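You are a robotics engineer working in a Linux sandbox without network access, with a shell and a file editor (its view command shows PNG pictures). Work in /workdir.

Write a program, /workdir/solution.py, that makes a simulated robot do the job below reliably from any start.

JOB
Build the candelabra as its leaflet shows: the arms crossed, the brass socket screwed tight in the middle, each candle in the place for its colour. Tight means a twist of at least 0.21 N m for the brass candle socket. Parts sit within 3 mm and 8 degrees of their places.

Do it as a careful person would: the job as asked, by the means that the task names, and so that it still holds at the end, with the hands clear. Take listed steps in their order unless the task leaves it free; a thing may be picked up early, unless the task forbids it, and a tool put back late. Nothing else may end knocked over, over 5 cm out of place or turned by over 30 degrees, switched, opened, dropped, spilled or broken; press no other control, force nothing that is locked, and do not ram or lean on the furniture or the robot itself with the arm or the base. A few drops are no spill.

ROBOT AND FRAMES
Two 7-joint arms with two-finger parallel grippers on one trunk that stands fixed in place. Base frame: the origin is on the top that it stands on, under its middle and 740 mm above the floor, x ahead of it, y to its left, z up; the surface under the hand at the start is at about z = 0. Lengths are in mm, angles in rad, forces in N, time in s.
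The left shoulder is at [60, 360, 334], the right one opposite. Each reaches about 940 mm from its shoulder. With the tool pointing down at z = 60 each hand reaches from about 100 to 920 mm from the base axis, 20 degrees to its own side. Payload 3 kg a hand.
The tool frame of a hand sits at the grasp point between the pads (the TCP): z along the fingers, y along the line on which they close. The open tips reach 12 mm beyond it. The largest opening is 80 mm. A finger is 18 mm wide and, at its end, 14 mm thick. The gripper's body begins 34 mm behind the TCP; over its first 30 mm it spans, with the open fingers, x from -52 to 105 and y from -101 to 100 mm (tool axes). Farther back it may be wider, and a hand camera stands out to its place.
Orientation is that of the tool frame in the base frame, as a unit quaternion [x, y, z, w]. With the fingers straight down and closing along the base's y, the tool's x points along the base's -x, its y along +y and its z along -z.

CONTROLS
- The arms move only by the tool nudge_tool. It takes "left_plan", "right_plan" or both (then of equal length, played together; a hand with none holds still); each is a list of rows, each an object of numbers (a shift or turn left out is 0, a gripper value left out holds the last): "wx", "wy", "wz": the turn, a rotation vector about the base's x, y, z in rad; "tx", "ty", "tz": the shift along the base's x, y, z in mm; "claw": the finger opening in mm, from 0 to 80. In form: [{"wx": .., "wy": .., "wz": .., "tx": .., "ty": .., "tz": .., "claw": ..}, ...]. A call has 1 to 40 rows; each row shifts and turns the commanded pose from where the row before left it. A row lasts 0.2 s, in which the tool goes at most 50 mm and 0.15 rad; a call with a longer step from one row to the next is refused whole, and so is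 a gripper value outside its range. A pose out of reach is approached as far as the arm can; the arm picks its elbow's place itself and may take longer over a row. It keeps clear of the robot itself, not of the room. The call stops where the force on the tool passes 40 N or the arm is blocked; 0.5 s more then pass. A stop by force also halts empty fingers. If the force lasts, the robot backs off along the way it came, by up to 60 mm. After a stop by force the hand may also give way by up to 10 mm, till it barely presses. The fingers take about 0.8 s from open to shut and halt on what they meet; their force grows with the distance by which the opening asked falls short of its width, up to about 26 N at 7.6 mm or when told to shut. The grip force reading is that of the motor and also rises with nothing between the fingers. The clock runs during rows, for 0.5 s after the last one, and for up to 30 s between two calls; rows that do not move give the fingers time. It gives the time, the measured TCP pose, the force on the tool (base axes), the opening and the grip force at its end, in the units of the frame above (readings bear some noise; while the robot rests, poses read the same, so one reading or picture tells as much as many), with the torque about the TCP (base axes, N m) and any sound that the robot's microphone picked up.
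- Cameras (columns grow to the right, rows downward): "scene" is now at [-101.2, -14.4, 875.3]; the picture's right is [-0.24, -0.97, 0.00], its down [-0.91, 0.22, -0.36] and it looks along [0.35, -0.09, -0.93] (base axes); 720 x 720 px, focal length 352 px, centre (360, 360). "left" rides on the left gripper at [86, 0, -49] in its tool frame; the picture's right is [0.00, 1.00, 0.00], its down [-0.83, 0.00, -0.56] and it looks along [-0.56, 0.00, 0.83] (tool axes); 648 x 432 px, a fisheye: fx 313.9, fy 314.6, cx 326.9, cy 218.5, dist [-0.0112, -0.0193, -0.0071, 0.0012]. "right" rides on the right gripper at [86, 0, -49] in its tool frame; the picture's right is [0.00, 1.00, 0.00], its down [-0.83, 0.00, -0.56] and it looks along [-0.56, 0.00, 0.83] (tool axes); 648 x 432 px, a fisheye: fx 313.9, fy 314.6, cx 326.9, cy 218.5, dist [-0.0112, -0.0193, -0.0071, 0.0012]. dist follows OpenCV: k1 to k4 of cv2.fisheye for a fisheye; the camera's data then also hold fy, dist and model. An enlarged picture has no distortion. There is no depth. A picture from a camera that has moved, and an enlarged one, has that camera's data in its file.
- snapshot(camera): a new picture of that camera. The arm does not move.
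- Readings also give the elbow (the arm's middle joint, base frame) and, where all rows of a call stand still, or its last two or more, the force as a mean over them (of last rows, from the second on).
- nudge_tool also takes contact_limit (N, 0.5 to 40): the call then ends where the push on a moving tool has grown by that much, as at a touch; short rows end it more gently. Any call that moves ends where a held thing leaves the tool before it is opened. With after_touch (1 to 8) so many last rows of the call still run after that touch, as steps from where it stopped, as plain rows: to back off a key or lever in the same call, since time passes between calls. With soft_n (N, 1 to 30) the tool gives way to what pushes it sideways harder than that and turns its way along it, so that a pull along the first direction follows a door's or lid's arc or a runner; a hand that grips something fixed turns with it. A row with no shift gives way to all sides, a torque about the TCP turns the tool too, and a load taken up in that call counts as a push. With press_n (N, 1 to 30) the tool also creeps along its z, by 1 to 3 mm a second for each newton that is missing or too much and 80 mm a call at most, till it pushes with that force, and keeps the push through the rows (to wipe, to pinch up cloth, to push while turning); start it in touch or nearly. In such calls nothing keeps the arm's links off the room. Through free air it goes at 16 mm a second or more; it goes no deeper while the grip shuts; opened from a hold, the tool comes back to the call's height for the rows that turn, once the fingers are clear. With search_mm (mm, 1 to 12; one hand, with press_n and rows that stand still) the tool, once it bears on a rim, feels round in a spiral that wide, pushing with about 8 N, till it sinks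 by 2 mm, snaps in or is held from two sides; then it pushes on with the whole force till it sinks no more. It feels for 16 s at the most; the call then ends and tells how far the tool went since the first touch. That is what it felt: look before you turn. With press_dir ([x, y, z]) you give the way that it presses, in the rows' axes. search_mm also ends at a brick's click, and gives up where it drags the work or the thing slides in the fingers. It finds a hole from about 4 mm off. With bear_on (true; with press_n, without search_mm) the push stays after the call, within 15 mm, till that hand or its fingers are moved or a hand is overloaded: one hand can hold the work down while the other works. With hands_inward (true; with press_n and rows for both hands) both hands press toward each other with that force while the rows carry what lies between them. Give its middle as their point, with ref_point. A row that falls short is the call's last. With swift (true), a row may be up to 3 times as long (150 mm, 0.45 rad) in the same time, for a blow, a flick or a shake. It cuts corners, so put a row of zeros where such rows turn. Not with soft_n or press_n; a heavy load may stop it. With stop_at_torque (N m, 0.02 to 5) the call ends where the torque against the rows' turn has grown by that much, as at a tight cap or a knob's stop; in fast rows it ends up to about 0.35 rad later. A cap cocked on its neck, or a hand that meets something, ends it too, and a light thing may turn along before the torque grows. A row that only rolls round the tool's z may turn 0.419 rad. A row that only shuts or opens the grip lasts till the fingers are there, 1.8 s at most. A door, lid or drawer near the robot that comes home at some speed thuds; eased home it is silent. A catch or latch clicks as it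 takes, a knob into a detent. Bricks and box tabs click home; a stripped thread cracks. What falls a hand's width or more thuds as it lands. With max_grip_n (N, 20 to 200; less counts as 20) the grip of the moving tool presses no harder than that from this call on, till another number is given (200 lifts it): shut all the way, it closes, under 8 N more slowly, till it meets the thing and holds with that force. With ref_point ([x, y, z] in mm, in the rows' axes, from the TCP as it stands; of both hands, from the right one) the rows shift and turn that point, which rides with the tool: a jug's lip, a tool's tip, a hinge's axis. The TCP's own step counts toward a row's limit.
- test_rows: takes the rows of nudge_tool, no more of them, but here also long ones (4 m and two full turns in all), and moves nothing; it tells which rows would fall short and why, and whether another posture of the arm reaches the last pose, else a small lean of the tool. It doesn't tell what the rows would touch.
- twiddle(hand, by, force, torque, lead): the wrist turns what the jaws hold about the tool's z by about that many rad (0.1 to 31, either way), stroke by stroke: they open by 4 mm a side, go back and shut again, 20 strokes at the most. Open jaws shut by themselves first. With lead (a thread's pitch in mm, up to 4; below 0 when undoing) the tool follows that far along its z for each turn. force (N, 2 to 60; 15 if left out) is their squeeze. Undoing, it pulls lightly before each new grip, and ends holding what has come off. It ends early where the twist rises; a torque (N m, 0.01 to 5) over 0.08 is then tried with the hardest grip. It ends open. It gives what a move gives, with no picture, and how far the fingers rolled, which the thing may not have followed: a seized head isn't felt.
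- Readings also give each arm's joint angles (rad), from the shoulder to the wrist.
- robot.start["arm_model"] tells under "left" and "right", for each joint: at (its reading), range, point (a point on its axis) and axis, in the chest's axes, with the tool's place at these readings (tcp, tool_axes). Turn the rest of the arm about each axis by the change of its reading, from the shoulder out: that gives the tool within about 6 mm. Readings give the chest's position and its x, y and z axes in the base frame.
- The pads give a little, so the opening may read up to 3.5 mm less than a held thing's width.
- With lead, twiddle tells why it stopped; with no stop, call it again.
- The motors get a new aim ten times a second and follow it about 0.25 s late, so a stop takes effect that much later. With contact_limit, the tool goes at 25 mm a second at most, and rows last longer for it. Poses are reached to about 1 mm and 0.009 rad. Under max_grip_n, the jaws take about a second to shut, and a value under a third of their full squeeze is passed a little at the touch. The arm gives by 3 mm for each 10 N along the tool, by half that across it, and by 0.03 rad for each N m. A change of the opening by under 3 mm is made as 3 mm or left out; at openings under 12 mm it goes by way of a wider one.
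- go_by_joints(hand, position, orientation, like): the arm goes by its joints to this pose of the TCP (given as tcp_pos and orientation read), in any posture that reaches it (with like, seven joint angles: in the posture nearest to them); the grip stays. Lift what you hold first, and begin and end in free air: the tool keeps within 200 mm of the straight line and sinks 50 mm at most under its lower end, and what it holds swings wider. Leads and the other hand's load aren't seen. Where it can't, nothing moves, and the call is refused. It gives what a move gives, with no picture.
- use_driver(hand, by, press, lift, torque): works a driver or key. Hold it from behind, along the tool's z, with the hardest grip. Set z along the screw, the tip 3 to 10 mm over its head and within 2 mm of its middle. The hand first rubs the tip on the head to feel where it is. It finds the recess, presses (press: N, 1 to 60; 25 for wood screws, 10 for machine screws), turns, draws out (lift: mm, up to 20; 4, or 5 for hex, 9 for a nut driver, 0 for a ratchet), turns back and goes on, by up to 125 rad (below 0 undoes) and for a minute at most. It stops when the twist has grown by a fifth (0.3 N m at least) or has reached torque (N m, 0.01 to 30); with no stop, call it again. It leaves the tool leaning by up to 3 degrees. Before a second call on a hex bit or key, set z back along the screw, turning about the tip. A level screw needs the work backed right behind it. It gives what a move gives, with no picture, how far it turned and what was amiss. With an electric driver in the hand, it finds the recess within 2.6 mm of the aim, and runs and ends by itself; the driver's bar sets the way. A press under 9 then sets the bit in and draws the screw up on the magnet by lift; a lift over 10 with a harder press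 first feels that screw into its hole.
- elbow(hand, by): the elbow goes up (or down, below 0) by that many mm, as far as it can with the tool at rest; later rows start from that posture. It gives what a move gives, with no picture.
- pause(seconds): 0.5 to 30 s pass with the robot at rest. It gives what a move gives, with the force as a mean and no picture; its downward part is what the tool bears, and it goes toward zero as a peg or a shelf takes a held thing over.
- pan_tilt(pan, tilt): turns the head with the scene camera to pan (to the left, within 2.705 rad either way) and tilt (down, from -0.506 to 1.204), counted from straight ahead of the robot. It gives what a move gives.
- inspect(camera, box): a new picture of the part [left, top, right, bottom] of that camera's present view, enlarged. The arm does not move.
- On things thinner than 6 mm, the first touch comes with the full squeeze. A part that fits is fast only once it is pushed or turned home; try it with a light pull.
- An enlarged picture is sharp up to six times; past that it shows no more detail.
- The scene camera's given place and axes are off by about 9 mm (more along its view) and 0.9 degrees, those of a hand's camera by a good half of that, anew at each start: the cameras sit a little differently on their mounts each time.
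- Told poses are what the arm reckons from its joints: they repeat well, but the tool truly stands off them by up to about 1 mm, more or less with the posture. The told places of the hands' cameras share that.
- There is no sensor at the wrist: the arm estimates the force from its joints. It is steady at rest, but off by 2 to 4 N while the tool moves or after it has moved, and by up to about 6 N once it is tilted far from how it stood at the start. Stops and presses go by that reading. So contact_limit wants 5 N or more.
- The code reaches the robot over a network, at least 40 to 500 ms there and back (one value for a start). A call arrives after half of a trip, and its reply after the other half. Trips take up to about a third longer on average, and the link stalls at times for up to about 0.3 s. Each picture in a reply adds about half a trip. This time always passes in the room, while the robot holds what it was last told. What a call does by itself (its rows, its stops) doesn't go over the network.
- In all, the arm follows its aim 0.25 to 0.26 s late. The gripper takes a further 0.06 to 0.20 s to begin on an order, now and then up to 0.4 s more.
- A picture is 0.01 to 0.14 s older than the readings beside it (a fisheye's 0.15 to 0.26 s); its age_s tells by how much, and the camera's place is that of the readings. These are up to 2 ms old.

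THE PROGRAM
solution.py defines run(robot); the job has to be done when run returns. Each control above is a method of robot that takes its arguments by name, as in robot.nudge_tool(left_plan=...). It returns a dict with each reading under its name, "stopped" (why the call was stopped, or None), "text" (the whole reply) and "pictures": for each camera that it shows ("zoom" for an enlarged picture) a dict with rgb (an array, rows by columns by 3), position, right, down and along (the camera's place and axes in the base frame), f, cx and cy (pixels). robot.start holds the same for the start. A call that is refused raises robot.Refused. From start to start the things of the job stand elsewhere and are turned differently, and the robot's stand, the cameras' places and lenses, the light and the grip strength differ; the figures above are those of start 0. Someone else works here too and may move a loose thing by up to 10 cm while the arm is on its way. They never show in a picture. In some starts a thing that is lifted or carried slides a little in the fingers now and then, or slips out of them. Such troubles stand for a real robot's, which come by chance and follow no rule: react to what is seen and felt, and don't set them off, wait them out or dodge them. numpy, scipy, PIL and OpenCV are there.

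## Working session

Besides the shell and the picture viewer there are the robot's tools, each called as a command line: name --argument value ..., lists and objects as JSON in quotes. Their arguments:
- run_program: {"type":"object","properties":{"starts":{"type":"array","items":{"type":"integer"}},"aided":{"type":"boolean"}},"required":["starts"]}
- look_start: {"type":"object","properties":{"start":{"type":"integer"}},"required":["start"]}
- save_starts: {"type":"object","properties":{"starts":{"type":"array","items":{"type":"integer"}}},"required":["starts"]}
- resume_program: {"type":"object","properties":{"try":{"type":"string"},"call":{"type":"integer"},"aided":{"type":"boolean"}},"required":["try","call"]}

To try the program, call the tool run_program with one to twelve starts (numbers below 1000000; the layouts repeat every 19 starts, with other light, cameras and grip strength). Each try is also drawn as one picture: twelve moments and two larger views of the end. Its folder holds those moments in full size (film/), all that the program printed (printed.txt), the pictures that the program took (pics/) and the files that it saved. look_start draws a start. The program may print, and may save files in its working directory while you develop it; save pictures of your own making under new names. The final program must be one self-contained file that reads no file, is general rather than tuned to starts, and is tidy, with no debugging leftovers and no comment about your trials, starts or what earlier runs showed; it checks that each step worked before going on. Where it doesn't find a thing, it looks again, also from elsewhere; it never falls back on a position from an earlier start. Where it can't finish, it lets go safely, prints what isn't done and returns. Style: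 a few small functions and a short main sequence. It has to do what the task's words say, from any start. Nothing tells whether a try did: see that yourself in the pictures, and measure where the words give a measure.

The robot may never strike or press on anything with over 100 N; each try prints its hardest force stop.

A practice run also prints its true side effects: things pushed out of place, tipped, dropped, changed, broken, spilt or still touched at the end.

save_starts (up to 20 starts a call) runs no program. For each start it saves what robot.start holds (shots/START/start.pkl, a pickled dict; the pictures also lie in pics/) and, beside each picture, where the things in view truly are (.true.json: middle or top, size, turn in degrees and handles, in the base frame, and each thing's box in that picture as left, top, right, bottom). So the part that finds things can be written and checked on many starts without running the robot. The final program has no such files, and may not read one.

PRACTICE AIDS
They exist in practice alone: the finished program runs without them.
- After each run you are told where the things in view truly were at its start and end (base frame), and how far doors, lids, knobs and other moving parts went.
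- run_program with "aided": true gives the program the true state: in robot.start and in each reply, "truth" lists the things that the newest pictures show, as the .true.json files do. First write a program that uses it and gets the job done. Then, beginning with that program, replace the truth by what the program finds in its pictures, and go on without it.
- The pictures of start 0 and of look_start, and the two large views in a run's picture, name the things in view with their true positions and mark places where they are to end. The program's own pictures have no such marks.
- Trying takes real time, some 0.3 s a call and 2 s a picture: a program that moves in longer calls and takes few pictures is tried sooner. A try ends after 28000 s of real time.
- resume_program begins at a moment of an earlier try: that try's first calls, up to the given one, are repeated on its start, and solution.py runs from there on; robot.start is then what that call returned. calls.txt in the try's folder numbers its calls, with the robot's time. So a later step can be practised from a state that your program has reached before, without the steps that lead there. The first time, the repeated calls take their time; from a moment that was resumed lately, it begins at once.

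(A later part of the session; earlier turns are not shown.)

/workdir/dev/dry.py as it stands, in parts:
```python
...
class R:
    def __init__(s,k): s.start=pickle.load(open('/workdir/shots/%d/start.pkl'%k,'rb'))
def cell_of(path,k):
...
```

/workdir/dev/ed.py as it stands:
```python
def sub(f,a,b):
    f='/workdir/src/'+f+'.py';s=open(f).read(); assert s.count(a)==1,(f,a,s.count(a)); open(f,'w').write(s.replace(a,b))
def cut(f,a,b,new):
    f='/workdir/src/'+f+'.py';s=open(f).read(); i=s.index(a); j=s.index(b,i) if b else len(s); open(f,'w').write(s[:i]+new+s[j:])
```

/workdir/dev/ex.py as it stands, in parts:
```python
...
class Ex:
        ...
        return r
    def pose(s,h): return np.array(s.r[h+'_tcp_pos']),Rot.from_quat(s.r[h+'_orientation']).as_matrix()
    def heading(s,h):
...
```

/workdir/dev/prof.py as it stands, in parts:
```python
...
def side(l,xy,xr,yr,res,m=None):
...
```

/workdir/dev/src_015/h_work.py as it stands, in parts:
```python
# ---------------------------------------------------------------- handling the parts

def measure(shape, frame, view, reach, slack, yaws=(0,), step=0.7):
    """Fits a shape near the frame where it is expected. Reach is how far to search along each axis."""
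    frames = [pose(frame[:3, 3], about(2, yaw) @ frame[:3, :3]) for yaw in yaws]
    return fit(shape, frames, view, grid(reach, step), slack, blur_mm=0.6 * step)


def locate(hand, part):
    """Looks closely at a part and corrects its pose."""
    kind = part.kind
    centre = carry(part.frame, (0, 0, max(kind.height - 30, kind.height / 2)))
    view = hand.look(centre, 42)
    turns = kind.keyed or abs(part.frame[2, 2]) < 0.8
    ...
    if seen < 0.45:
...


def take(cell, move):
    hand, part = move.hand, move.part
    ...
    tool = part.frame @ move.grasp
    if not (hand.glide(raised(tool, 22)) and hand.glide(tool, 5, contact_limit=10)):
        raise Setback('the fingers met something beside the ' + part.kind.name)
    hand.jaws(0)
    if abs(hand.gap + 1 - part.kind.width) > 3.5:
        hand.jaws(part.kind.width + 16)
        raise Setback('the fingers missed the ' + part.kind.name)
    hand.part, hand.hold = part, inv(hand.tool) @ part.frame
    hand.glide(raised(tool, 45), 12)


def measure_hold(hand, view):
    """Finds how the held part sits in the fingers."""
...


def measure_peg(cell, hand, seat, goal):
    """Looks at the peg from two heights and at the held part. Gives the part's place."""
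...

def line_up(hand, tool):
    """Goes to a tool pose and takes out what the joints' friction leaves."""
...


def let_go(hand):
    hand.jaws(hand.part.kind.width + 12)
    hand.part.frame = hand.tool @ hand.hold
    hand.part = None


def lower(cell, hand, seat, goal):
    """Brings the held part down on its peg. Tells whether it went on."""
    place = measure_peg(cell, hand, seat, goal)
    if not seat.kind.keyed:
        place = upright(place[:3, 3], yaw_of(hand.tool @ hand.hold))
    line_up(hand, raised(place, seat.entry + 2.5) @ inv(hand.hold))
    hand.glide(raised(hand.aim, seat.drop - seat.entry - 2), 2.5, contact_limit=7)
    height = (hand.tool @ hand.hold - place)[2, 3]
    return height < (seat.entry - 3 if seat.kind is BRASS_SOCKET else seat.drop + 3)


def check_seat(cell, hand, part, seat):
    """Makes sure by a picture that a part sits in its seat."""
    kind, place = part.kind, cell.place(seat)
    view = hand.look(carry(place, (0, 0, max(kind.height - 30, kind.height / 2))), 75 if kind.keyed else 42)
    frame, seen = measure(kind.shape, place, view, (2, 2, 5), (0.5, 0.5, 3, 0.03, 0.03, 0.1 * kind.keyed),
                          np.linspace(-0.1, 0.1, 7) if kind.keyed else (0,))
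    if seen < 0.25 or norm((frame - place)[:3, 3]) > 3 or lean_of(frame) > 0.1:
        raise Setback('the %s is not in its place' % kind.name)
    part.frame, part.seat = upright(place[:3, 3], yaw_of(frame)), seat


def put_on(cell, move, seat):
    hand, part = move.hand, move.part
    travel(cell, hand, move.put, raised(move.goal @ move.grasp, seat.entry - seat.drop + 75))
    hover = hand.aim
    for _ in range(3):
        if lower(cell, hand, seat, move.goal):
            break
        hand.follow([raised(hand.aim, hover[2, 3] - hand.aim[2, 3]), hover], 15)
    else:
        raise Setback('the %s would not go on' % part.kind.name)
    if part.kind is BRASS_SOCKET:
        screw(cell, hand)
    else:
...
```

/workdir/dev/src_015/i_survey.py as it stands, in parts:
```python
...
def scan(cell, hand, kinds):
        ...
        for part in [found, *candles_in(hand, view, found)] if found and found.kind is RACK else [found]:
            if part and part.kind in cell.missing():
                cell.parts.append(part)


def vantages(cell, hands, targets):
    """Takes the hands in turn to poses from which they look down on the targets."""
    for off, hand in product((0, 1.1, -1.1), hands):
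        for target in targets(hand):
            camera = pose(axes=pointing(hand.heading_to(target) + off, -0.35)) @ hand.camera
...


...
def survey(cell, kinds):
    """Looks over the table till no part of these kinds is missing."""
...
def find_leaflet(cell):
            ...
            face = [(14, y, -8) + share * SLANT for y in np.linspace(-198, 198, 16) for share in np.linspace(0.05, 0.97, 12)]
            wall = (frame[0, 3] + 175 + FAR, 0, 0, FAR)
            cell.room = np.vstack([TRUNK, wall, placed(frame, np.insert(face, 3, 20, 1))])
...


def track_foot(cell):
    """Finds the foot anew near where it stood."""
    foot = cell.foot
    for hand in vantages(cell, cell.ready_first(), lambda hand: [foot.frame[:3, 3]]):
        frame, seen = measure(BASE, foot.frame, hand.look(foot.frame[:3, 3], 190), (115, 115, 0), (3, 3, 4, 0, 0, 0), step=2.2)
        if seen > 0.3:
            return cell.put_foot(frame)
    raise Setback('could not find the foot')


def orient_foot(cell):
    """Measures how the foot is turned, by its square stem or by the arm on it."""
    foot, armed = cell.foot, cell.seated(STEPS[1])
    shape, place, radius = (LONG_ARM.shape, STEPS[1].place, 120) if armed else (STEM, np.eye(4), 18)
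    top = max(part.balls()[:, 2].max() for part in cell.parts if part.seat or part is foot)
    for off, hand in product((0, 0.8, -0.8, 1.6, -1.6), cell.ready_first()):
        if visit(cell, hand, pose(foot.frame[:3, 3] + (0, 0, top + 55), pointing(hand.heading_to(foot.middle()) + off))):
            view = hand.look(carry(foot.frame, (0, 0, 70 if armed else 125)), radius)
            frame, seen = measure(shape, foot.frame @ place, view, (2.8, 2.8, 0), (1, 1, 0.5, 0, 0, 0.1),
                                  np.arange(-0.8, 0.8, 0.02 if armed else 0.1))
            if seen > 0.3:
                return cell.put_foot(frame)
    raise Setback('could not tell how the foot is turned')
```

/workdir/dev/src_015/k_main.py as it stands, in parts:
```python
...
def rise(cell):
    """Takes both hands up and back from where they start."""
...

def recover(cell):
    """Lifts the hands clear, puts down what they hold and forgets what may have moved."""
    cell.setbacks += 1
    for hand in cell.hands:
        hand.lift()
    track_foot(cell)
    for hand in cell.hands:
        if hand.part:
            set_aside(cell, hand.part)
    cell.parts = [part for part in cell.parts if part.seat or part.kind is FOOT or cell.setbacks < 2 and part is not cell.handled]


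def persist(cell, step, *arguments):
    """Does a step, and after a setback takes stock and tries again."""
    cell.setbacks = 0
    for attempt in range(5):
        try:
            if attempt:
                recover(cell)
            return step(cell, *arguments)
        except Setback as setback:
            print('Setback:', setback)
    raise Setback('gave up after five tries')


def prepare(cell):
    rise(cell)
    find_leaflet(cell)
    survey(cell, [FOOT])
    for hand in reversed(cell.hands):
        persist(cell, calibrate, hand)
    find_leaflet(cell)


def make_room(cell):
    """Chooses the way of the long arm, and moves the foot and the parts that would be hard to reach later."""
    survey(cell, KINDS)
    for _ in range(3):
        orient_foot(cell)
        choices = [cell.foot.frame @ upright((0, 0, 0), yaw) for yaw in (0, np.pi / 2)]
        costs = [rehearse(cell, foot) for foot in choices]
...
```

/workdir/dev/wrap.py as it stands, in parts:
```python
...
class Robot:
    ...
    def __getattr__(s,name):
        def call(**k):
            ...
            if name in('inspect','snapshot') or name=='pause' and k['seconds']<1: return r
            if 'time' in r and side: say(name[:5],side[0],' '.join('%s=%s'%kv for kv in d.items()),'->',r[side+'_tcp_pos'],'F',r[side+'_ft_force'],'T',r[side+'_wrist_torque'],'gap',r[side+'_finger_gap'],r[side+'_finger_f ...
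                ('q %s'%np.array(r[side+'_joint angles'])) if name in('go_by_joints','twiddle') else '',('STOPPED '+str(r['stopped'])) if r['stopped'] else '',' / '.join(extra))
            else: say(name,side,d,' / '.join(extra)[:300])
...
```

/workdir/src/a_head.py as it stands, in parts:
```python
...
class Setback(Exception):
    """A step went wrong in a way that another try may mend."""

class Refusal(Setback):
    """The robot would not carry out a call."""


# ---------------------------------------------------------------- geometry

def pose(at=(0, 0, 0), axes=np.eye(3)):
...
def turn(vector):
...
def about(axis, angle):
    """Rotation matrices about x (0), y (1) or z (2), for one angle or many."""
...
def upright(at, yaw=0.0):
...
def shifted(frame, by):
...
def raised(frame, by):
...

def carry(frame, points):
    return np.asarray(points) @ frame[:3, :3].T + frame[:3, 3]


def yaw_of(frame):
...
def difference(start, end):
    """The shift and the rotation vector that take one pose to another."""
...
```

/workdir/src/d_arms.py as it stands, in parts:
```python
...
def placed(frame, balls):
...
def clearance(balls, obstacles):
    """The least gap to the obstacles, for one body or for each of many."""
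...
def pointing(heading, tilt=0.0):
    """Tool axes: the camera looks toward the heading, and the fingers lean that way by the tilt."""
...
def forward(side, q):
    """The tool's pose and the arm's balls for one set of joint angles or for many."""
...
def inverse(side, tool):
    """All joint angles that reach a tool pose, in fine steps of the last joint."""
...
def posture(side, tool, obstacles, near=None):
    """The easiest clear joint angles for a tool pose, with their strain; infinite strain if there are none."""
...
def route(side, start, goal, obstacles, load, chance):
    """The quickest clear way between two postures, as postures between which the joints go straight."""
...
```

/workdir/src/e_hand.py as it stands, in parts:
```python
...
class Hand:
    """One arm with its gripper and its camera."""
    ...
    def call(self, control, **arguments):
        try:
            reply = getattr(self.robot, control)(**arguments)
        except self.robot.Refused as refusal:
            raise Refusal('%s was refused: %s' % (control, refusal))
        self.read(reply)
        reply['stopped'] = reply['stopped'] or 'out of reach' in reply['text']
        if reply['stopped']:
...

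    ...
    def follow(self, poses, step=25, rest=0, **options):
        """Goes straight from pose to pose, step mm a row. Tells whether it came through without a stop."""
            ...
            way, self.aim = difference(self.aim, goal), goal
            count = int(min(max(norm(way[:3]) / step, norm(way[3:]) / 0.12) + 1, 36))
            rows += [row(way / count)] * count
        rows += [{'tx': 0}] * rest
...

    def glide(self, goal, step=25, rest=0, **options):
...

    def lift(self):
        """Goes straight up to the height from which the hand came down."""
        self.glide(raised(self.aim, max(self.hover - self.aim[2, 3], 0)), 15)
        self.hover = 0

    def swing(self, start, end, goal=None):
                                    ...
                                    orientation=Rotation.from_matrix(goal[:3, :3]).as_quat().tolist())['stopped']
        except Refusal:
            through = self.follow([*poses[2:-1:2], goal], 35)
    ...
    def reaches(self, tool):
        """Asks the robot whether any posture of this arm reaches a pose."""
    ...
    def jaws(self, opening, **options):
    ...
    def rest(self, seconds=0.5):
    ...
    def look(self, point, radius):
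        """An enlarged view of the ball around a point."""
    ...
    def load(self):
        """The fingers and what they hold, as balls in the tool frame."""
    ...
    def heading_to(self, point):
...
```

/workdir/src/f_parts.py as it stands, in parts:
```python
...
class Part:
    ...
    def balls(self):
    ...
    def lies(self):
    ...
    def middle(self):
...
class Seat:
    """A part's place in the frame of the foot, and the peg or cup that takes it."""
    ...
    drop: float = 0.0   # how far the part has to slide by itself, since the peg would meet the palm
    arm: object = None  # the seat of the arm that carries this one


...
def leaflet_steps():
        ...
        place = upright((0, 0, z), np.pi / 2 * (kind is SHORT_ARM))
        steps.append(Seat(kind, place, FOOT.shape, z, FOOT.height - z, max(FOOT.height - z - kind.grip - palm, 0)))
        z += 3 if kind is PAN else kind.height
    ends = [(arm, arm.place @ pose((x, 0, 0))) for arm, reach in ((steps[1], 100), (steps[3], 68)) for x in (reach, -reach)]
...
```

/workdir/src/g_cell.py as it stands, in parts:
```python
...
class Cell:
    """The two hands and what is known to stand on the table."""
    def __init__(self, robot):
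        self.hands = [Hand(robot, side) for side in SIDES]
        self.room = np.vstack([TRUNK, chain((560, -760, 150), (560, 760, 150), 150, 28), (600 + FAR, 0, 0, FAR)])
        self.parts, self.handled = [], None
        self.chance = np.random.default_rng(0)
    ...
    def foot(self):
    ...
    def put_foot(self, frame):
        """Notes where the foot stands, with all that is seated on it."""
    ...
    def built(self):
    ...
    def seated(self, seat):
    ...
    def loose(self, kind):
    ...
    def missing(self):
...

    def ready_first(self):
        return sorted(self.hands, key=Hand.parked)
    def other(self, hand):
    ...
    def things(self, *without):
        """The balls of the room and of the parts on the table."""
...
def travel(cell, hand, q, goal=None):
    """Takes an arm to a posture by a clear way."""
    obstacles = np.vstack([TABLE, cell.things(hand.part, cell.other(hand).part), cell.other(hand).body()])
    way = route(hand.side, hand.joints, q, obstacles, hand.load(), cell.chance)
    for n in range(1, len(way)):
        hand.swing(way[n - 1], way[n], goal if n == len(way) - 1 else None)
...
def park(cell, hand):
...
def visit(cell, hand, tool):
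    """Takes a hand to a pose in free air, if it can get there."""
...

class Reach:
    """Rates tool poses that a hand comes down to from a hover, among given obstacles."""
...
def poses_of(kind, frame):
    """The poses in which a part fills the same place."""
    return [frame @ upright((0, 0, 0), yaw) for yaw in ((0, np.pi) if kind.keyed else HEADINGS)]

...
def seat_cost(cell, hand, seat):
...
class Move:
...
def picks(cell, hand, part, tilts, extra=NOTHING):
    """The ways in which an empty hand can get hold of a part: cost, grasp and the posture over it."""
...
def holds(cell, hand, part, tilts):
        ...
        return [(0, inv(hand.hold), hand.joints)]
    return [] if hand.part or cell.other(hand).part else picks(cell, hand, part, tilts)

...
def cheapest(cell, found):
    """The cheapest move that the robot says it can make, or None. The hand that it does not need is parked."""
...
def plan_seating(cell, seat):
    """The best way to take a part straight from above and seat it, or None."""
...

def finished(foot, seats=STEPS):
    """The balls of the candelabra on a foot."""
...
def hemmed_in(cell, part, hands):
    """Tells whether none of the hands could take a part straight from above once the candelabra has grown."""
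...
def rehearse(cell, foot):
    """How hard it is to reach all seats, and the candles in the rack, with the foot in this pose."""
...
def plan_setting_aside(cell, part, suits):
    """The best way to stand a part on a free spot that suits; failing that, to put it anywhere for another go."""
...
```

```bash
cd /workdir; cat > dev/e1.py <<'EOF'
from ed import *
sub('a_head','''

class Refusal(Setback):
    """The robot would not carry out a call."""
''','')
sub('e_hand','''        try:
            reply = getattr(self.robot, control)(**arguments)
        except self.robot.Refused as refusal:
            raise Refusal('%s was refused: %s' % (control, refusal))
''','''        reply = getattr(self.robot, control)(**arguments)
''')
sub('e_hand','except Refusal:','except self.robot.Refused:')
sub('g_cell','''        self.hands = [Hand(robot, side) for side in SIDES]
''','''        self.hands = [Hand(robot, side) for side in SIDES]
        self.troubles = (Setback, robot.Refused)
''')
sub('g_cell','''    def ready_first(self):''','''    def held(self):
        return next((hand.part for hand in self.hands if hand.part), None)

    def ready_first(self):''')
sub('g_cell','''    return [] if hand.part or cell.other(hand).part else picks''','''    return [] if cell.held() else picks''')
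sub('g_cell','''class Reach:''','''def lookouts(cell, point):
    """Takes the hands in turn to poses over a point of the candelabra."""
    height = max(part.balls()[:, 2].max() for part in cell.built()) + 55
    for hand, off in product(cell.ready_first(), (0.8, -0.8, 0, 1.6, -1.6)):
        if visit(cell, hand, pose((*point[:2], height), pointing(hand.heading_to(point) + off))):
            yield hand


class Reach:''')

cut('h_work','def locate(hand, part):','def take(','''def close_up(hand, kind, frame, radius=42):
    return hand.look(carry(frame, (0, 0, max(kind.height - 30, kind.height / 2))), radius)


def locate(hand, part):
    """Looks closely at a part and corrects its pose."""
    kind, turns = part.kind, part.kind.keyed or part.lies()
    frame, seen = measure(kind.shape, part.frame, close_up(hand, kind, part.frame), (13, 13, 0),
                          (3, 3, 0.5, 0, 0, 0.1 * turns), (-0.08, 0, 0.08) if turns else (0,))
    if seen < 0.45:
        raise Setback('the %s is not where it was' % kind.name)
    part.frame = frame


''')
cut('h_work','def line_up(',None,'''def let_go(hand):
    part, hand.part = hand.part, None
    part.frame = hand.tool @ hand.hold
    hand.jaws(part.kind.width + 12)


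def lower(cell, hand, seat, goal):
    """Brings the held part down on its peg. Tells whether it went on."""
    place = measure_peg(cell, hand, seat, goal)
    cell.put_foot(shifted(cell.foot.frame, (place - cell.place(seat))[:3, 3]))
    if not seat.kind.keyed:
        place = upright(place[:3, 3], yaw_of(hand.tool @ hand.hold))
    hand.glide(raised(place, seat.entry + 7) @ inv(hand.hold), 12)
    hand.glide(raised(hand.aim, seat.drop - seat.entry - 6.5), 2.5, contact_limit=7 if seat.arm else 14)
    height = (hand.tool @ hand.hold - place)[2, 3]
    return height < (seat.entry - 3 if seat.kind is BRASS_SOCKET else seat.drop + 3)


def free_roll(cell, hand, tool, way):
    """How far the tool can roll one way about its upright axis."""
    obstacles, q, roll = cell.things(*cell.built(), cell.handled), hand.joints, 0
    while abs(roll) < 1.5:
        rolled = pose(tool[:3, 3], about(2, roll + 0.3 * way) @ tool[:3, :3])
        before, (q, strain) = q, posture(hand.side, rolled, obstacles, q)
        if strain > 3 or abs(q - before).max() > 0.7 or clearance(placed(rolled, PALM), obstacles) < 10 or not hand.reaches(rolled):
            break
        roll += 0.3 * way
    return roll


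def stroke(hand, angle, step):
    """Turns the socket clockwise, pressing on it so that the foot stays put. Tells whether the twist ended the turn."""
    hand.jaws(0)
    if abs(hand.gap + 1 - BRASS_SOCKET.width) > 3.5:
        raise Setback('the fingers missed the brass socket')
    hand.glide(raised(hand.aim, -4))
    count = round(angle / step)
    reply = hand.call('nudge_tool', stop_at_torque=TWIST, **{hand.side + '_plan': [{'wz': -step, 'tz': -step * LEAD / (2 * np.pi)}] * count})
    if not reply['stopped']:
        hand.aim = pose(hand.aim[:3, 3] - (0, 0, angle * LEAD / (2 * np.pi)), about(2, -step * count) @ hand.aim[:3, :3])
    hand.jaws(BRASS_SOCKET.width + 12)
    return 'torque' in str(reply['stopped'])


def screw(cell, hand, seat):
    """Screws the brass socket down till two strokes in a row are ended by its twist."""
    tool = pose(cell.place(seat)[:3, 3] + (0, 0, 30), pointing(yaw_of(hand.tool) + np.pi))
    back, forth = (free_roll(cell, hand, tool, way) for way in (1, -1))
    start, turned, tight = pose(tool[:3, 3], about(2, back) @ tool[:3, :3]), 0, 0
    while turned < 45 and back > forth:
        hand.roll_to(start)
        tight = tight + 1 if stroke(hand, back - forth, 0.03 if tight else 0.15) else 0
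        turned += back - forth
        if tight == 2:
            return
    raise Setback('the brass socket does not get tight')


def sighted(hand, kind, place):
    """The pose of a part that is seen to sit in a place, or None."""
    frame, seen = measure(kind.shape, place, close_up(hand, kind, place, 75 if kind.keyed else 42), (2, 2, 5),
                          (0.5, 0.5, 3, 0.03, 0.03, 0.1 * kind.keyed), np.linspace(-0.1, 0.1, 7) if kind.keyed else (0,))
    miss = difference(place, frame)
    if seen > 0.25 and norm(miss[:3]) < 3 and abs(miss[3:]).max() < 0.14:
        return upright(place[:3, 3], yaw_of(frame))


def check_seat(cell, hand, part, seat):
    """Makes sure by a picture that a part sits in its seat; in doubt, looks from elsewhere too."""
    place = cell.place(seat)
    frame, others = sighted(hand, part.kind, place), islice(lookouts(cell, place[:3, 3]), 2)
    while frame is None:
        hand = next(others, None)
        if hand is None:
            raise Setback('the %s is not in its place' % part.kind.name)
        frame = sighted(hand, part.kind, place)
    part.frame, part.seat = frame, seat


def put_on(cell, move, seat):
    hand, part = move.hand, move.part
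    travel(cell, hand, move.put, raised(move.goal @ move.grasp, seat.entry - seat.drop + 75))
    for _ in range(4):
        if lower(cell, hand, seat, move.goal):
            break
        hand.lift()
    else:
        raise Setback('the %s would not go on' % part.kind.name)
    let_go(hand)
    if part.kind is BRASS_SOCKET:
        screw(cell, hand, seat)
    hand.glide(raised(hand.aim, seat.entry - seat.drop + 30), 15, rest=2)
    check_seat(cell, hand, part, seat)


def set_aside(cell, part, suits=lambda frame: True):
    """Stands a part on a free spot of the table."""
    move = plan_setting_aside(cell, part, suits)
    hand, tool = move.hand, move.goal @ move.grasp
    take(cell, move)
    travel(cell, hand, move.put, raised(tool, HOVER))
    hand.glide(raised(tool, 12))
    hand.glide(raised(tool, -1), 2.5, contact_limit=8)
    if part is cell.foot:
        cell.put_foot(move.goal)
    let_go(hand)
    part.frame = move.goal
    hand.lift()
''')
EOF
cd dev; python e1.py; grep -n "stop_at_torque" -r ../runs/0*/log.txt | head -5 | cut -c1-300; grep -h "STOPPED" ../runs/*/log.txt | sed 's/.*STOPPED//' | cut -c1-260 | sed 's/[0-9.]\+/N/g' | sort | uniq -c | sort -rn | head
```

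```text
../runs/015_start16/log.txt:569: 589 1089.2| nudge r press_n=12 stop_at_torque=0.3 rows=12 by=[ 0.    0.    0.    0.    0.   -0.48] -> [231.6, 9.3, 152.6] F [-0.2, -3.9, 10.4] T [-0.17, 0.43, -0.14] gap 28.3 20.8   
../runs/015_start16/log.txt:572: 591 1095.9| nudge r press_n=12 stop_at_torque=0.3 rows=12 by=[ 0.    0.    0.    0.    0.   -0.48] -> [231.8, 9.3, 152.5] F [0.3, -1.0, 11.1] T [-0.18, 0.45, -0.04] gap 28.3 20.7   
../runs/015_start16/log.txt:575: 593 1101.0| nudge r press_n=12 stop_at_torque=0.3 rows=12 by=[ 0.    0.    0.    0.    0.   -0.48] -> [231.7, 9.5, 152.1] F [1.1, -1.5, 13.3] T [-0.14, 0.69, -0.11] gap 28.3 21.6   
     19  stopped in row N (right hand): the force on the tool changed by as much as was asked; the commanded pose now lies on the row's line, as far along as the tool got stopped in row N (right hand): the force on the tool changed by as much as was asked; the command
     16  stopped in row N (left hand): the force on the tool changed by as much as was asked; the commanded pose now lies on the row's line, as far along as the tool got stopped in row N (left hand): the force on the tool changed by as much as was asked; the commanded
      4  the jaws are shut, and hold nothing fingers rolled: N / strokes: N / stopped: the jaws are shut, and hold nothing
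      1  the twist at the wrist rose to the torque asked for fingers rolled: N / strokes: N / stopped: the twist at the wrist rose to the torque asked for
      1  stopped in row N (right hand): the force on the tool changed by as much as was asked; the commanded pose now lies on the row's line, as far along as the tool got stopped in row N (right hand): the force on the tool changed by as much as was asked; the comma
      1  stopped in row N (left hand): the held thing left the tool; the commanded pose is now the measured one stopped in row N (left hand): the held thing left the tool; the commanded pose is now the measured one
      1  stopped in row N (left hand): the held thing left the tool; the commanded pose is now the measured one
      1  stopped in row N (left hand): the force on the tool changed by as much as was asked; the commanded pose now lies on the row's line, as far along as the tool got stopped in row N (left hand): the force on the tool changed by as much as was asked; the command
      1  stopped (left hand): the force on the tool passed its limit at N N (the readings are from after the stop); the commanded pose is now the measured one stops so far: N, the hardest at N N / stopped (left hand): the force on the tool passed its limit at N N (
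```

```bash
cd /workdir; cat > dev/e2.py <<'EOF'
from ed import *
sub('e_hand','''            count = int(min(max(norm(way[:3]) / step, norm(way[3:]) / 0.12) + 1, 36))
''','''            count = int(min(max(norm(way[:3]) / step, norm(way[3:]) / min(step / 150, 0.14)) + 1, 36))
''')
sub('e_hand','''    def lift(self):
        """Goes straight up to the height from which the hand came down."""
        self.glide(raised(self.aim, max(self.hover - self.aim[2, 3], 0)), 15)
        self.hover = 0
''','''    def probe(self, depth, step, limit):
        """Goes straight down till the push has grown by the limit. Tells whether it went the whole depth."""
        start = self.aim
        through = self.glide(raised(start, -depth), step, contact_limit=limit)
        self.aim = raised(start, -depth if through else (self.tool - start)[2, 3])
        return through

    def lift(self):
        """Goes straight up to the height from which the hand came down."""
        if self.aim[2, 3] < self.hover - 1:
            self.glide(raised(self.aim, self.hover - self.aim[2, 3]), 15)
''')
sub('g_cell','''    way = route(hand.side, hand.joints, q, obstacles, hand.load(), cell.chance)
''','''    way, hand.hover = route(hand.side, hand.joints, q, obstacles, hand.load(), cell.chance), 0
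''')
sub('h_work','''    if not (hand.glide(raised(tool, 22)) and hand.glide(tool, 5, contact_limit=10)):
        raise Setback('the fingers met something beside the ' + part.kind.name)
    hand.jaws(0)
    if abs(hand.gap + 1 - part.kind.width) > 3.5:
        hand.jaws(part.kind.width + 16)
        raise Setback('the fingers missed the ' + part.kind.name)
''','''    if not (hand.glide(raised(tool, 22)) and hand.probe(22, 5, 10)):
        raise Setback('the fingers met something beside the ' + part.kind.name)
    grip(hand, part.kind)
''')
sub('h_work','''def take(cell, move):''','''def grip(hand, kind):
    hand.jaws(0)
    if abs(hand.gap + 1 - kind.width) > 3.5:
        hand.jaws(kind.width + 16)
        raise Setback('the fingers missed the ' + kind.name)


def take(cell, move):''')
sub('h_work','''    hand.glide(raised(hand.aim, seat.drop - seat.entry - 6.5), 2.5, contact_limit=7 if seat.arm else 14)
''','''    hand.probe(seat.entry - seat.drop + 6.5, 2.5, 7 if seat.arm else 14)
''')
sub('h_work','''    hand.glide(raised(tool, -1), 2.5, contact_limit=8)
''','''    hand.probe(13, 2.5, 8)
''')
cut('h_work','def free_roll(','def sighted(','''def rolled(tool, angle):
    return pose(tool[:3, 3], about(2, angle) @ tool[:3, :3])


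def free_roll(cell, hand, tool, step):
    """How far the tool can roll about its upright axis, in such steps."""
    obstacles, q = cell.things(*cell.built(), cell.handled), hand.joints
    for count in range(5):
        goal = rolled(tool, (count + 1) * step)
        before, (q, strain) = q, posture(hand.side, goal, obstacles, q)
        if strain > 3 or abs(q - before).max() > 0.7 or clearance(placed(goal, PALM), obstacles) < 10 or not hand.reaches(goal):
            return count * step
    return 5 * step


def stroke(hand, angle):
    """Turns the socket clockwise, bearing down so that the foot stays put. Tells whether its twist ended the turn."""
    grip(hand, BRASS_SOCKET)
    hand.glide(raised(hand.aim, -4))
    through = hand.glide(raised(rolled(hand.aim, -angle), -angle * LEAD / (2 * np.pi)), 12, stop_at_torque=TWIST)
    hand.jaws(BRASS_SOCKET.width + 12)
    return not through


def screw(cell, hand, seat):
    """Screws the brass socket down till two strokes in a row are ended by its twist."""
    tool = pose(cell.place(seat)[:3, 3] + (0, 0, 31), pointing(yaw_of(hand.tool) + np.pi))
    back, forth = free_roll(cell, hand, tool, 0.3), free_roll(cell, hand, tool, -0.3)
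    turned = tight = 0
    while turned < 45 and back > forth:
        hand.follow([tool] * (not turned) + [rolled(tool, back)])
        tight = tight + 1 if stroke(hand, back - forth) else 0
        turned += back - forth
        if tight == 2:
            return
    raise Setback('the brass socket does not get tight')


''')
sub('h_work','''# ---------------------------------------------------------------- handling the parts
''','''# ---------------------------------------------------------------- handling the parts

LEAD = 1.25     # of the thread
TWIST = 0.3     # N m

''')

sub('i_survey','''            if part and part.kind in cell.missing():
''','''            if part and part.kind in cell.missing() and all(norm(part.middle() - known.middle()) > 15 for known in cell.parts):
''')
sub('i_survey','''    for off, hand in product((0, 1.1, -1.1), hands):
''','''    for off, hand in product(np.roll((0, -1.1, 1.1), max(cell.setbacks - 1, 0)), hands):
''')
sub('i_survey','frame[0, 3] + 175 + FAR','frame[0, 3] + 182 + FAR')
cut('i_survey','def track_foot(',None,'''def track_foot(cell):
    """Finds the foot anew near where it stood."""
    foot = cell.foot
    for hand in vantages(cell, cell.ready_first(), lambda hand: [foot.frame[:3, 3]]):
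        frame, seen = measure(BASE, foot.frame, hand.look(foot.frame[:3, 3], 190), (115, 115, 0), (3, 3, 4, 0, 0, 0), step=2.2)
        if seen > 0.22:
            cell.site_ready &= norm((frame - foot.frame)[:2, 3]) < 6
            return cell.put_foot(frame)
    raise Setback('could not find the foot')


def orient_stem(cell):
    """Measures how the square stem is turned."""
    foot = cell.foot
    for hand in lookouts(cell, foot.middle()):
        view = hand.look(carry(foot.frame, (0, 0, 125)), 18)
        frame, seen = measure(STEM, foot.frame, view, (2.8, 2.8, 0), (1, 1, 0.5, 0, 0, 0.1), np.arange(-0.8, 0.8, 0.1))
        if seen > 0.3:
            return cell.put_foot(frame)
    raise Setback('could not tell how the foot is turned')


def orient_arm(cell, hand, arm):
    """Measures how a seated arm is turned; the foot is taken to turn with the long one. Tells whether it was seen."""
    view = hand.look(arm.middle(), 125)
    view.cover = np.vstack([part.balls() for part in cell.built() if part is not arm])
    frame, seen = measure(arm.kind.shape, arm.frame, view, (2.8, 2.8, 0), (1, 1, 0.5, 0, 0, 0.1), np.arange(-1.56, 1.57, 0.02), 1.4)
    if seen > 0.25 and arm.kind is LONG_ARM:
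        cell.put_foot(rolled(cell.foot.frame, difference(arm.frame, frame)[5]))
    elif seen > 0.25:
        arm.frame = upright(arm.frame[:3, 3], yaw_of(frame))
    return seen > 0.25


def orient(cell):
    """Measures how the candelabra is turned."""
    arms = [arm for arm in map(cell.seated, STEPS) if arm and arm.kind.keyed]
    if not arms:
        return orient_stem(cell)
    if not any(all(orient_arm(cell, hand, arm) for arm in arms) for hand in lookouts(cell, cell.foot.middle())):
        raise Setback('could not tell how the arms are turned')
''')
cut('k_main','def recover(',None,'''def recover(cell):
    """Lifts the hands clear, looks where the foot is and forgets what may have moved."""
    cell.setbacks += 1
    for hand in cell.hands:
        hand.lift()
    if cell.foot and cell.held() is cell.foot:
        set_aside(cell, cell.foot)
    if cell.foot:
        track_foot(cell)
    if cell.site_ready:
        orient(cell)
    if cell.held() and (cell.setbacks > 1 or not cell.site_ready):
        set_aside(cell, cell.held())
    doubtful = cell.parts if cell.setbacks > 1 or cell.handled and cell.handled.kind in CANDLES else [cell.handled]
    if not cell.held():
        cell.parts = [part for part in cell.parts if part in cell.built() or part not in doubtful]


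def persist(cell, step, *arguments):
    """Does a step, and after a setback takes stock and tries again."""
    cell.setbacks = 0
    for attempt in range(6):
        try:
            if attempt:
                recover(cell)
            return step(cell, *arguments)
        except cell.troubles as setback:
            print('Setback:', setback)
    raise Setback('gave up after six tries')


def prepare(cell):
    rise(cell)
    persist(cell, find_leaflet)
    persist(cell, survey, [FOOT])
    for hand in reversed(cell.hands):
        persist(cell, calibrate, hand)
    persist(cell, find_leaflet)


def choose_site(cell):
    """Chooses the way of the long arm; a foot that stands too cramped is first moved."""
    for limit in (4, 6, np.inf):
        choices = [rolled(cell.foot.frame, yaw) for yaw in (0, np.pi / 2)]
        costs = [rehearse(cell, foot) for foot in choices]
        if min(costs) < limit:
            return cell.put_foot(choices[np.argmin(costs)])
        set_aside(cell, cell.foot, lambda foot: rehearse(cell, foot) < 3)
        orient(cell)
    raise Setback('no room for the candelabra')


def make_room(cell):
    """Settles where the candelabra is to grow, and moves the parts that it would hem in."""
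    orient(cell)
    if not cell.seated(STEPS[1]):
        choose_site(cell)
    for kind in (ROUND_BEAD, SHORT_ARM, COLLAR, PAN, BRASS_SOCKET, SILVER_SOCKET):
        for part in cell.loose(kind):
            if hemmed_in(cell, part, cell.hands):
                clear_for(cell, part, cell.hands)
    cell.site_ready = True


def clear_for(cell, part, hands):
    """Stands a part where one of the hands can take it straight from above."""
    set_aside(cell, part, lambda frame: not hemmed_in(cell, Part(part.kind, frame), hands))


def fill(cell, seat):
    """Puts a part in its seat; one that lies or stands awkwardly is first stood on a free spot."""
    survey(cell, KINDS)
    if not cell.site_ready:
        make_room(cell)
    for _ in range(4):
        move = plan_seating(cell, seat)
        if move:
            take(cell, move)
            return put_on(cell, move, seat)
        hands = [hand for hand in cell.hands if seat_cost(cell, hand, seat) < np.inf]
        if not hands:
            break
        clear_for(cell, cell.held() or cell.loose(seat.kind)[0], hands)
    raise Setback('no way to bring the %s to its place' % seat.kind.name)


def withdraw(cell):
    """Puts down what is still held and takes the hands away."""
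    for hand in cell.ready_first():
        hand.lift()
        if hand.part:
            set_aside(cell, hand.part)
        park(cell, hand)


def run(robot):
    cell = Cell(robot)
    try:
        prepare(cell)
        for seat in STEPS:
            persist(cell, fill, seat)
            if seat.kind is BRASS_SOCKET:
                persist(cell, orient)
    except cell.troubles as setback:
        print('Not done (%s):' % setback, ', '.join(seat.kind.name for seat in STEPS if not cell.seated(seat)))
    try:
        withdraw(cell)
    except cell.troubles as setback:
        print('The hands are not parked:', setback)
''')
EOF
cd dev; python e2.py; python -c "
from load import *
print('ok')"; cat t16.py; ls ../runs/015_start*/ck ../runs/012_start0/ck
```

```text
ok
from dry import *
import sys
def plot(cell,size=1.0):
    im=np.full((int(800*size),int(1500*size),3),255,np.uint8)
    f=lambda p:(int((750-p[1])*size),int((720-p[0])*size))
    for b in cell.room[cell.room[:,3]<1000]: cv2.circle(im,f(b),int(b[3]*size),(200,200,200) if b[2]>120 else (120,120,120),1)
    for b in finished(cell.foot.frame): cv2.circle(im,f(b),int(b[3]*size),(255,200,200),1)
    for p in cell.parts:
        for b in p.balls(): cv2.circle(im,f(b),int(b[3]*size),tuple(int(min(255,c*450)) for c in p.kind.tint),-1)
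    return im
if __name__=='__main__':
    ims=[]
    for a in sys.argv[1:]:
        path=sorted(glob.glob('/workdir/runs/%s/ck/*.pkl'%a))[0];k=int(a.split('start')[1]);cell=cell_of(path,k)
        im=plot(cell,.5);cv2.putText(im,str(k),(5,25),0,.9,(0,0,0),2);ims.append(im)
        print(k,[(p.kind.name,p.frame[:2,3],round(np.arctan2(p.frame[1,2],p.frame[0,2]),2)) for p in cell.parts if p.kind is BRASS_SOCKET])
    mont(ims,2)
../runs/012_start0/ck:
107.pkl
130.pkl

../runs/015_start11/ck:
100.pkl

../runs/015_start16/ck:
101.pkl

../runs/015_start2/ck:
128.pkl

../runs/015_start5/ck:
117.pkl

../runs/015_start6/ck:
93.pkl

../runs/015_start9/ck:
108.pkl
```

```bash
cd /workdir; cat > dev/e3.py <<'EOF'
from ed import *
sub('a_head','''def carry(frame, points):''','''def rolled(frame, by):
    return pose(frame[:3, 3], about(2, by) @ frame[:3, :3])


def carry(frame, points):''')
sub('f_parts','''    arm: object = None  # the seat of the arm that carries this one
''','''    thread: float = 0.0  # how far it has to be screwed down
    arm: object = None  # the seat of the arm that carries this one
''')
sub('f_parts','''        steps.append(Seat(kind, place, FOOT.shape, z, FOOT.height - z, max(FOOT.height - z - kind.grip - palm, 0)))
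''','''        drop = max(FOOT.height - z - kind.grip - palm, 0)
        steps.append(Seat(kind, place, FOOT.shape, z, FOOT.height - z, drop, 5 * (kind is BRASS_SOCKET)))
''')
sub('g_cell','''def finished(foot''','''def plan_stroke(cell, socket):
    """The best long clockwise turn that a hand can give the socket, or None."""
    found = []
    for hand in cell.hands:
        reach = Reach(cell, hand, cell.obstacles(hand, socket), socket.kind.width + 16, HOVER)
        for cost, grasp, over in picks(cell, hand, socket, [0]):
            q = over
            for angle in HEADINGS[1:12]:
                before, (more, q) = q, reach(rolled(socket.frame, -angle) @ grasp)
                if q is None or abs(q - before).max() > 0.6:
                    break
                cost = max(cost, more)
                found.append(Move(cost + 8 / angle, hand, socket, grasp, over, rolled(socket.frame, -angle), q))
    return cheapest(cell, found)


def finished(foot''')
sub('g_cell','''    return [frame @ upright((0, 0, 0), yaw) for yaw in''','''    return [rolled(frame, yaw) for yaw in''')
cut('h_work','def locate(hand, part):','def measure_hold(','''def locate(hand, part):
    """Looks closely at a part and corrects its pose."""
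    kind, turns = part.kind, part.kind.keyed or part.lies()
    frame, seen = measure(kind.shape, part.frame, close_up(hand, kind, part.frame), (5, 5, 6) if part.seat else (13, 13, 0),
                          (3, 3, 3 if part.seat else 0.5, 0, 0, 0.1 * turns), (-0.08, 0, 0.08) if turns else (0,))
    if seen < 0.45:
        raise Setback('the %s is not where it was' % kind.name)
    part.frame = frame


def approach(cell, move):
    """Brings the open fingers around a part."""
    hand, part = move.hand, move.part
    if abs(hand.gap - part.kind.width - 16) > 3:
        hand.jaws(part.kind.width + 16)
    travel(cell, hand, move.pick, raised(part.frame @ move.grasp, HOVER))
    hand.rest()
    locate(hand, part)
    if not (hand.glide(raised(part.frame @ move.grasp, 22)) and hand.probe(22, 5, 10)):
        raise Setback('the fingers met something beside the ' + part.kind.name)


def grip(hand, kind):
    hand.jaws(0)
    if abs(hand.gap + 1 - kind.width) > 3.5:
        hand.jaws(kind.width + 16)
        raise Setback('the fingers missed the ' + kind.name)


def take(cell, move):
    hand, part = move.hand, move.part
    cell.handled = part
    if not hand.part:
        approach(cell, move)
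        grip(hand, part.kind)
        hand.part, hand.hold = part, inv(hand.tool) @ part.frame
        hand.glide(raised(hand.aim, 45), 12)


''')
sub('h_work','''    hand.probe(seat.entry - seat.drop + 6.5, 2.5, 7 if seat.arm else 14)
    height = (hand.tool @ hand.hold - place)[2, 3]
    return height < (seat.entry - 3 if seat.kind is BRASS_SOCKET else seat.drop + 3)
''','''    hand.probe(seat.entry - seat.drop - seat.thread + 6.5, 2.5, 7 if seat.arm else 14)
    return (hand.tool @ hand.hold - place)[2, 3] < seat.drop + seat.thread + 3
''')
cut('h_work','def rolled(','def sighted(','')
sub('h_work','''def check_seat(cell, hand, part, seat):
    """Makes sure by a picture that a part sits in its seat; in doubt, looks from elsewhere too."""
    place = cell.place(seat)
''','''def check_seat(cell, hand, part, place):
    """Makes sure by a picture that a part sits in a place; in doubt, looks from elsewhere too."""
''')
sub('h_work','''    part.frame, part.seat = frame, seat
''','''    part.frame = frame
''')
sub('h_work','''    if part.kind is BRASS_SOCKET:
        screw(cell, hand, seat)
    hand.glide(raised(hand.aim, seat.entry - seat.drop + 30), 15, rest=2)
    check_seat(cell, hand, part, seat)
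''','''    hand.glide(raised(hand.aim, seat.entry - seat.drop + 30), 15, rest=2)
    check_seat(cell, hand, part, raised(cell.place(seat), seat.thread))
    part.seat = seat


def stroke(hand, angle):
    """Turns the socket, bearing down so that the foot stays put. Tells whether its twist ended the turn."""
    grip(hand, BRASS_SOCKET)
    hand.glide(raised(hand.aim, -4))
    through = hand.glide(raised(rolled(hand.aim, angle), angle * LEAD / (2 * np.pi)), 12, stop_at_torque=TWIST)
    hand.jaws(BRASS_SOCKET.width + 12)
    return not through


def screw(cell, seat):
    """Screws the socket down till two strokes in a row are ended by its twist."""
    socket = cell.seated(seat)
    move = plan_stroke(cell, socket)
    if not move:
        raise Setback('no way to turn the brass socket')
    hand, angle = move.hand, difference(socket.frame, move.goal)[5]
    approach(cell, move)
    start, tight = raised(hand.aim, (cell.place(seat) - socket.frame)[2, 3] + 3), 0
    for _ in range(int(45 / -angle)):
        hand.glide(start)
        tight = tight + 1 if stroke(hand, angle) else 0
        if tight == 2:
            hand.glide(raised(hand.aim, 40), 15, rest=2)
            return check_seat(cell, hand, socket, cell.place(seat))
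    raise Setback('the brass socket does not get tight')
''')
sub('k_main','''            if seat.kind is BRASS_SOCKET:
''','''            if seat.thread:
                persist(cell, screw, seat)
''')
EOF
cd dev; python e3.py; cat > mock.py <<'EOF'
"""kinematic dry run: python mock.py run_dir ..."""
from load import *
import time,json,builtins
class Refused(Exception): pass
class Fake:
    Refused=Refused
    def __init__(s,k):
        s.start=pickle.load(open('/workdir/shots/%d/start.pkl'%(k%19),'rb'));s.t=0;s.n=0;s.oracle=0;s.hits=[];s.turned=0
        s.q={h:np.array(s.start[h+'_joint angles']) for h in SIDES};s.gap={h:80. for h in SIDES}
        s.tool={h:pose(s.start[h+'_tcp_pos'],Rotation.from_quat(s.start[h+'_orientation']).as_matrix()) for h in SIDES}
    def reply(s,stopped=None):
        s.n+=1;r=dict(stopped=stopped,text='')
        for h in SIDES: r.update({h+'_tcp_pos':s.tool[h][:3,3],h+'_orientation':Rotation.from_matrix(s.tool[h][:3,:3]).as_quat(),h+'_joint angles':s.q[h],h+'_ft_force':[0,0,0],h+'_wrist_torque':[0,0,0],h+'_finger_gap':s.gap[h]})
        return r
    def check(s,h,tool,q,what):
        c=s.cell;hand=next(x for x in c.hands if x.side==h)
        body=np.vstack([forward(h,q)[1],placed(tool,PALM)])
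        g=clearance(body,np.vstack([TABLE,c.things(hand.part,c.handled),c.other(hand).body()]))
        if g<0: s.hits.append((s.n,what,round(float(g))))
    def go_by_joints(s,hand,position,orientation,like):
        like=np.array(like)
        for q in np.linspace(s.q[hand],like,8): s.check(hand,forward(hand,q)[0],q,'joints')
        s.t+=1.8+abs(like-s.q[hand]).max()*.9;s.q[hand]=like;s.tool[hand]=pose(position,Rotation.from_quat(orientation).as_matrix());return s.reply()
    def nudge_tool(s,left_plan=None,right_plan=None,**k):
        h='left' if left_plan else 'right';T=s.tool[h];stop=None
        for r in left_plan or right_plan:
            d=np.array([r.get(c,0) for c in('tx','ty','tz','wx','wy','wz')]);assert norm(d[:3])<=50 and norm(d[3:])<=.15,d
            T=pose(T[:3,3]+d[:3],turn(d[3:])@T[:3,:3]);s.t+=.2
            if 'claw' in r: s.gap[h]=r['claw'] or s.gripped(h);s.t+=.7
            if 'stop_at_torque' in k:
                s.turned-=d[5]
                if s.turned>25: stop='torque';break
        qs=inverse(h,T)
        if not len(qs): s.hits.append((s.n,'unreachable',0))
        else:
            q=posture(h,T,TABLE,s.q[h])[0]
            if q is None or abs(q-s.q[h]).max()>1 and 'stop_at_torque' not in k and abs(yaw_of(T@inv(s.tool[h])))<.3: s.hits.append((s.n,'jump',0));q=qs[abs(qs-s.q[h]).max(1).argmin()]
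            s.q[h]=q
        s.tool[h]=T;s.check(h,T,s.q[h],'nudge');s.t+=1;return s.reply(stop)
    def gripped(s,h): return min(s.cell.parts,key=lambda p:norm(carry(p.frame,(0,0,p.kind.grip))-s.tool[h][:3,3])).kind.width-1
    def pause(s,seconds): s.t+=seconds+.5;return s.reply()
    def test_rows(s,**k): s.oracle+=1;s.t+=.3;return dict(text='')
def locate(hand,part): pass
def measure_peg(cell,hand,seat,goal): hand.robot.t+=6;return raised(goal,-seat.drop)
def sighted(hand,kind,place): return place
def orient(cell):
    if not next(lookouts(cell,cell.foot.middle()),None): raise Setback('no lookout')
def track_foot(cell):
    if not next(vantages(cell,cell.ready_first(),lambda hand:[cell.foot.frame[:3,3]]),None): raise Setback('no vantage')
def survey(cell,kinds): cell.parts+=[p for p in cell.all if p not in cell.parts]
def prepare(cell):
    r=cell.hands[0].robot;r.cell=cell;rise(cell);cell.room=ST['room'];cell.all=[Part(globals()[n],f) for n,f,s in ST['parts']];survey(cell,0)
    if ST['room'][len(TRUNK),0]>1e6: pass
_sa=set_aside
def set_aside(cell,part,*a):
    was=part.frame[:2,3];_sa(cell,part,*a);print('  aside',part.kind.name,was.round(),'->',part.frame[:2,3].round(),'lies' if part.lies() else '')
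_re=rehearse
def rehearse(cell,foot):
    c=_re(cell,foot);print('  rehearse',foot[:2,3].round(),round(yaw_of(foot),2),round(c,2));return c
_po=put_on
def put_on(cell,move,seat): _po(cell,move,seat);LOG.append('%s%.1f'%(move.hand.side[0],move.cost))
_ps=plan_stroke
def plan_stroke(cell,socket):
    m=_ps(cell,socket);print('  stroke',m and (m.hand.side,round(difference(socket.frame,m.goal)[5],2),round(m.cost,1)));return m
if __name__=='__main__':
    for a in sys.argv[1:]:
        k=int(a.split('start')[1]);paths=sorted(glob.glob('/workdir/runs/%s/ck/*.pkl'%a))
        ST=pickle.load(open(paths[-1] if a.startswith('012') else paths[0],'rb'));LOG=[]
        print('==',a);r=Fake(k);t=time.process_time();run(r)
        print('  ',' '.join(LOG));print('   sim %d s, calls %d, oracle %d, cpu %d s'%(r.t,r.n,r.oracle,time.process_time()-t),'hits',r.hits[:8])
EOF
export OMP_NUM_THREADS=1 OPENBLAS_NUM_THREADS=1; (timeout 550 python mock.py 012_start0 015_start2 015_start5 015_start6 > m1.txt 2>&1 & timeout 550 python mock.py 015_start9 015_start11 015_start16 > m2.txt 2>&1; wait); cat m1.txt m2.txt
```

```text
== 012_start0
Traceback (most recent call last):
  File "/workdir/dev/mock.py", line 69, in <module>
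    print('==',a);r=Fake(k);t=time.process_time();run(r)
                                                  ~~~^^^
  File "/workdir/src/k_main.py", line 108, in run
    prepare(cell)
    ~~~~~~~^^^^^^
  File "/workdir/src/k_main.py", line 42, in prepare
    rise(cell)
    ~~~~^^^^^^
  File "/workdir/src/k_main.py", line 7, in rise
    hand.glide(pose((min(x, 440), y, max(z, 400)), hand.aim[:3, :3]), 40)
    ~~~~~~~~~~^^^^^^^^^^^^^^^^^^^^^^^^^^^^^^^^^^^^^^^^^^^^^^^^^^^^^^^^^^^
  File "/workdir/src/e_hand.py", line 52, in glide
    return self.follow([goal], step, rest, **options)
           ~~~~~~~~~~~^^^^^^^^^^^^^^^^^^^^^^^^^^^^^^^
  File "/workdir/src/e_hand.py", line 49, in follow
    return not any(self.nudge(rows[n:n + 40], **options) for n in range(0, len(rows), 40))
               ~~~^^^^^^^^^^^^^^^^^^^^^^^^^^^^^^^^^^^^^^^^^^^^^^^^^^^^^^^^^^^^^^^^^^^^^^^^
  File "/workdir/src/e_hand.py", line 49, in <genexpr>
    return not any(self.nudge(rows[n:n + 40], **options) for n in range(0, len(rows), 40))
                   ~~~~~~~~~~^^^^^^^^^^^^^^^^^^^^^^^^^^^
  File "/workdir/src/e_hand.py", line 39, in nudge
    return self.call('nudge_tool', **{self.side + '_plan': rows}, **options)['stopped']
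           ~~~~~~~~~^^^^^^^^^^^^^^^^^^^^^^^^^^^^^^^^^^^^^^^^^^^^^^^^^^^^^^^^
  File "/workdir/src/e_hand.py", line 28, in call
    reply = getattr(self.robot, control)(**arguments)
  File "/workdir/dev/mock.py", line 39, in nudge_tool
    s.tool[h]=T;s.check(h,T,s.q[h],'nudge');s.t+=1;return s.reply(stop)
                ~~~~~~~^^^^^^^^^^^^^^^^^^^^
  File "/workdir/dev/mock.py", line 16, in check
    c=s.cell;hand=next(x for x in c.hands if x.side==h)
      ^^^^^^
AttributeError: 'Fake' object has no attribute 'cell'
== 015_start9
Traceback (most recent call last):
  File "/workdir/dev/mock.py", line 69, in <module>
    print('==',a);r=Fake(k);t=time.process_time();run(r)
                                                  ~~~^^^
  File "/workdir/src/k_main.py", line 108, in run
    prepare(cell)
    ~~~~~~~^^^^^^
  File "/workdir/src/k_main.py", line 42, in prepare
    rise(cell)
    ~~~~^^^^^^
  File "/workdir/src/k_main.py", line 7, in rise
    hand.glide(pose((min(x, 440), y, max(z, 400)), hand.aim[:3, :3]), 40)
    ~~~~~~~~~~^^^^^^^^^^^^^^^^^^^^^^^^^^^^^^^^^^^^^^^^^^^^^^^^^^^^^^^^^^^
  File "/workdir/src/e_hand.py", line 52, in glide
    return self.follow([goal], step, rest, **options)
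           ~~~~~~~~~~~^^^^^^^^^^^^^^^^^^^^^^^^^^^^^^^
  File "/workdir/src/e_hand.py", line 49, in follow
    return not any(self.nudge(rows[n:n + 40], **options) for n in range(0, len(rows), 40))
               ~~~^^^^^^^^^^^^^^^^^^^^^^^^^^^^^^^^^^^^^^^^^^^^^^^^^^^^^^^^^^^^^^^^^^^^^^^^
  File "/workdir/src/e_hand.py", line 49, in <genexpr>
    return not any(self.nudge(rows[n:n + 40], **options) for n in range(0, len(rows), 40))
                   ~~~~~~~~~~^^^^^^^^^^^^^^^^^^^^^^^^^^^
  File "/workdir/src/e_hand.py", line 39, in nudge
    return self.call('nudge_tool', **{self.side + '_plan': rows}, **options)['stopped']
           ~~~~~~~~~^^^^^^^^^^^^^^^^^^^^^^^^^^^^^^^^^^^^^^^^^^^^^^^^^^^^^^^^
  File "/workdir/src/e_hand.py", line 28, in call
    reply = getattr(self.robot, control)(**arguments)
  File "/workdir/dev/mock.py", line 39, in nudge_tool
    s.tool[h]=T;s.check(h,T,s.q[h],'nudge');s.t+=1;return s.reply(stop)
                ~~~~~~~^^^^^^^^^^^^^^^^^^^^
  File "/workdir/dev/mock.py", line 16, in check
    c=s.cell;hand=next(x for x in c.hands if x.side==h)
      ^^^^^^
AttributeError: 'Fake' object has no attribute 'cell'
```

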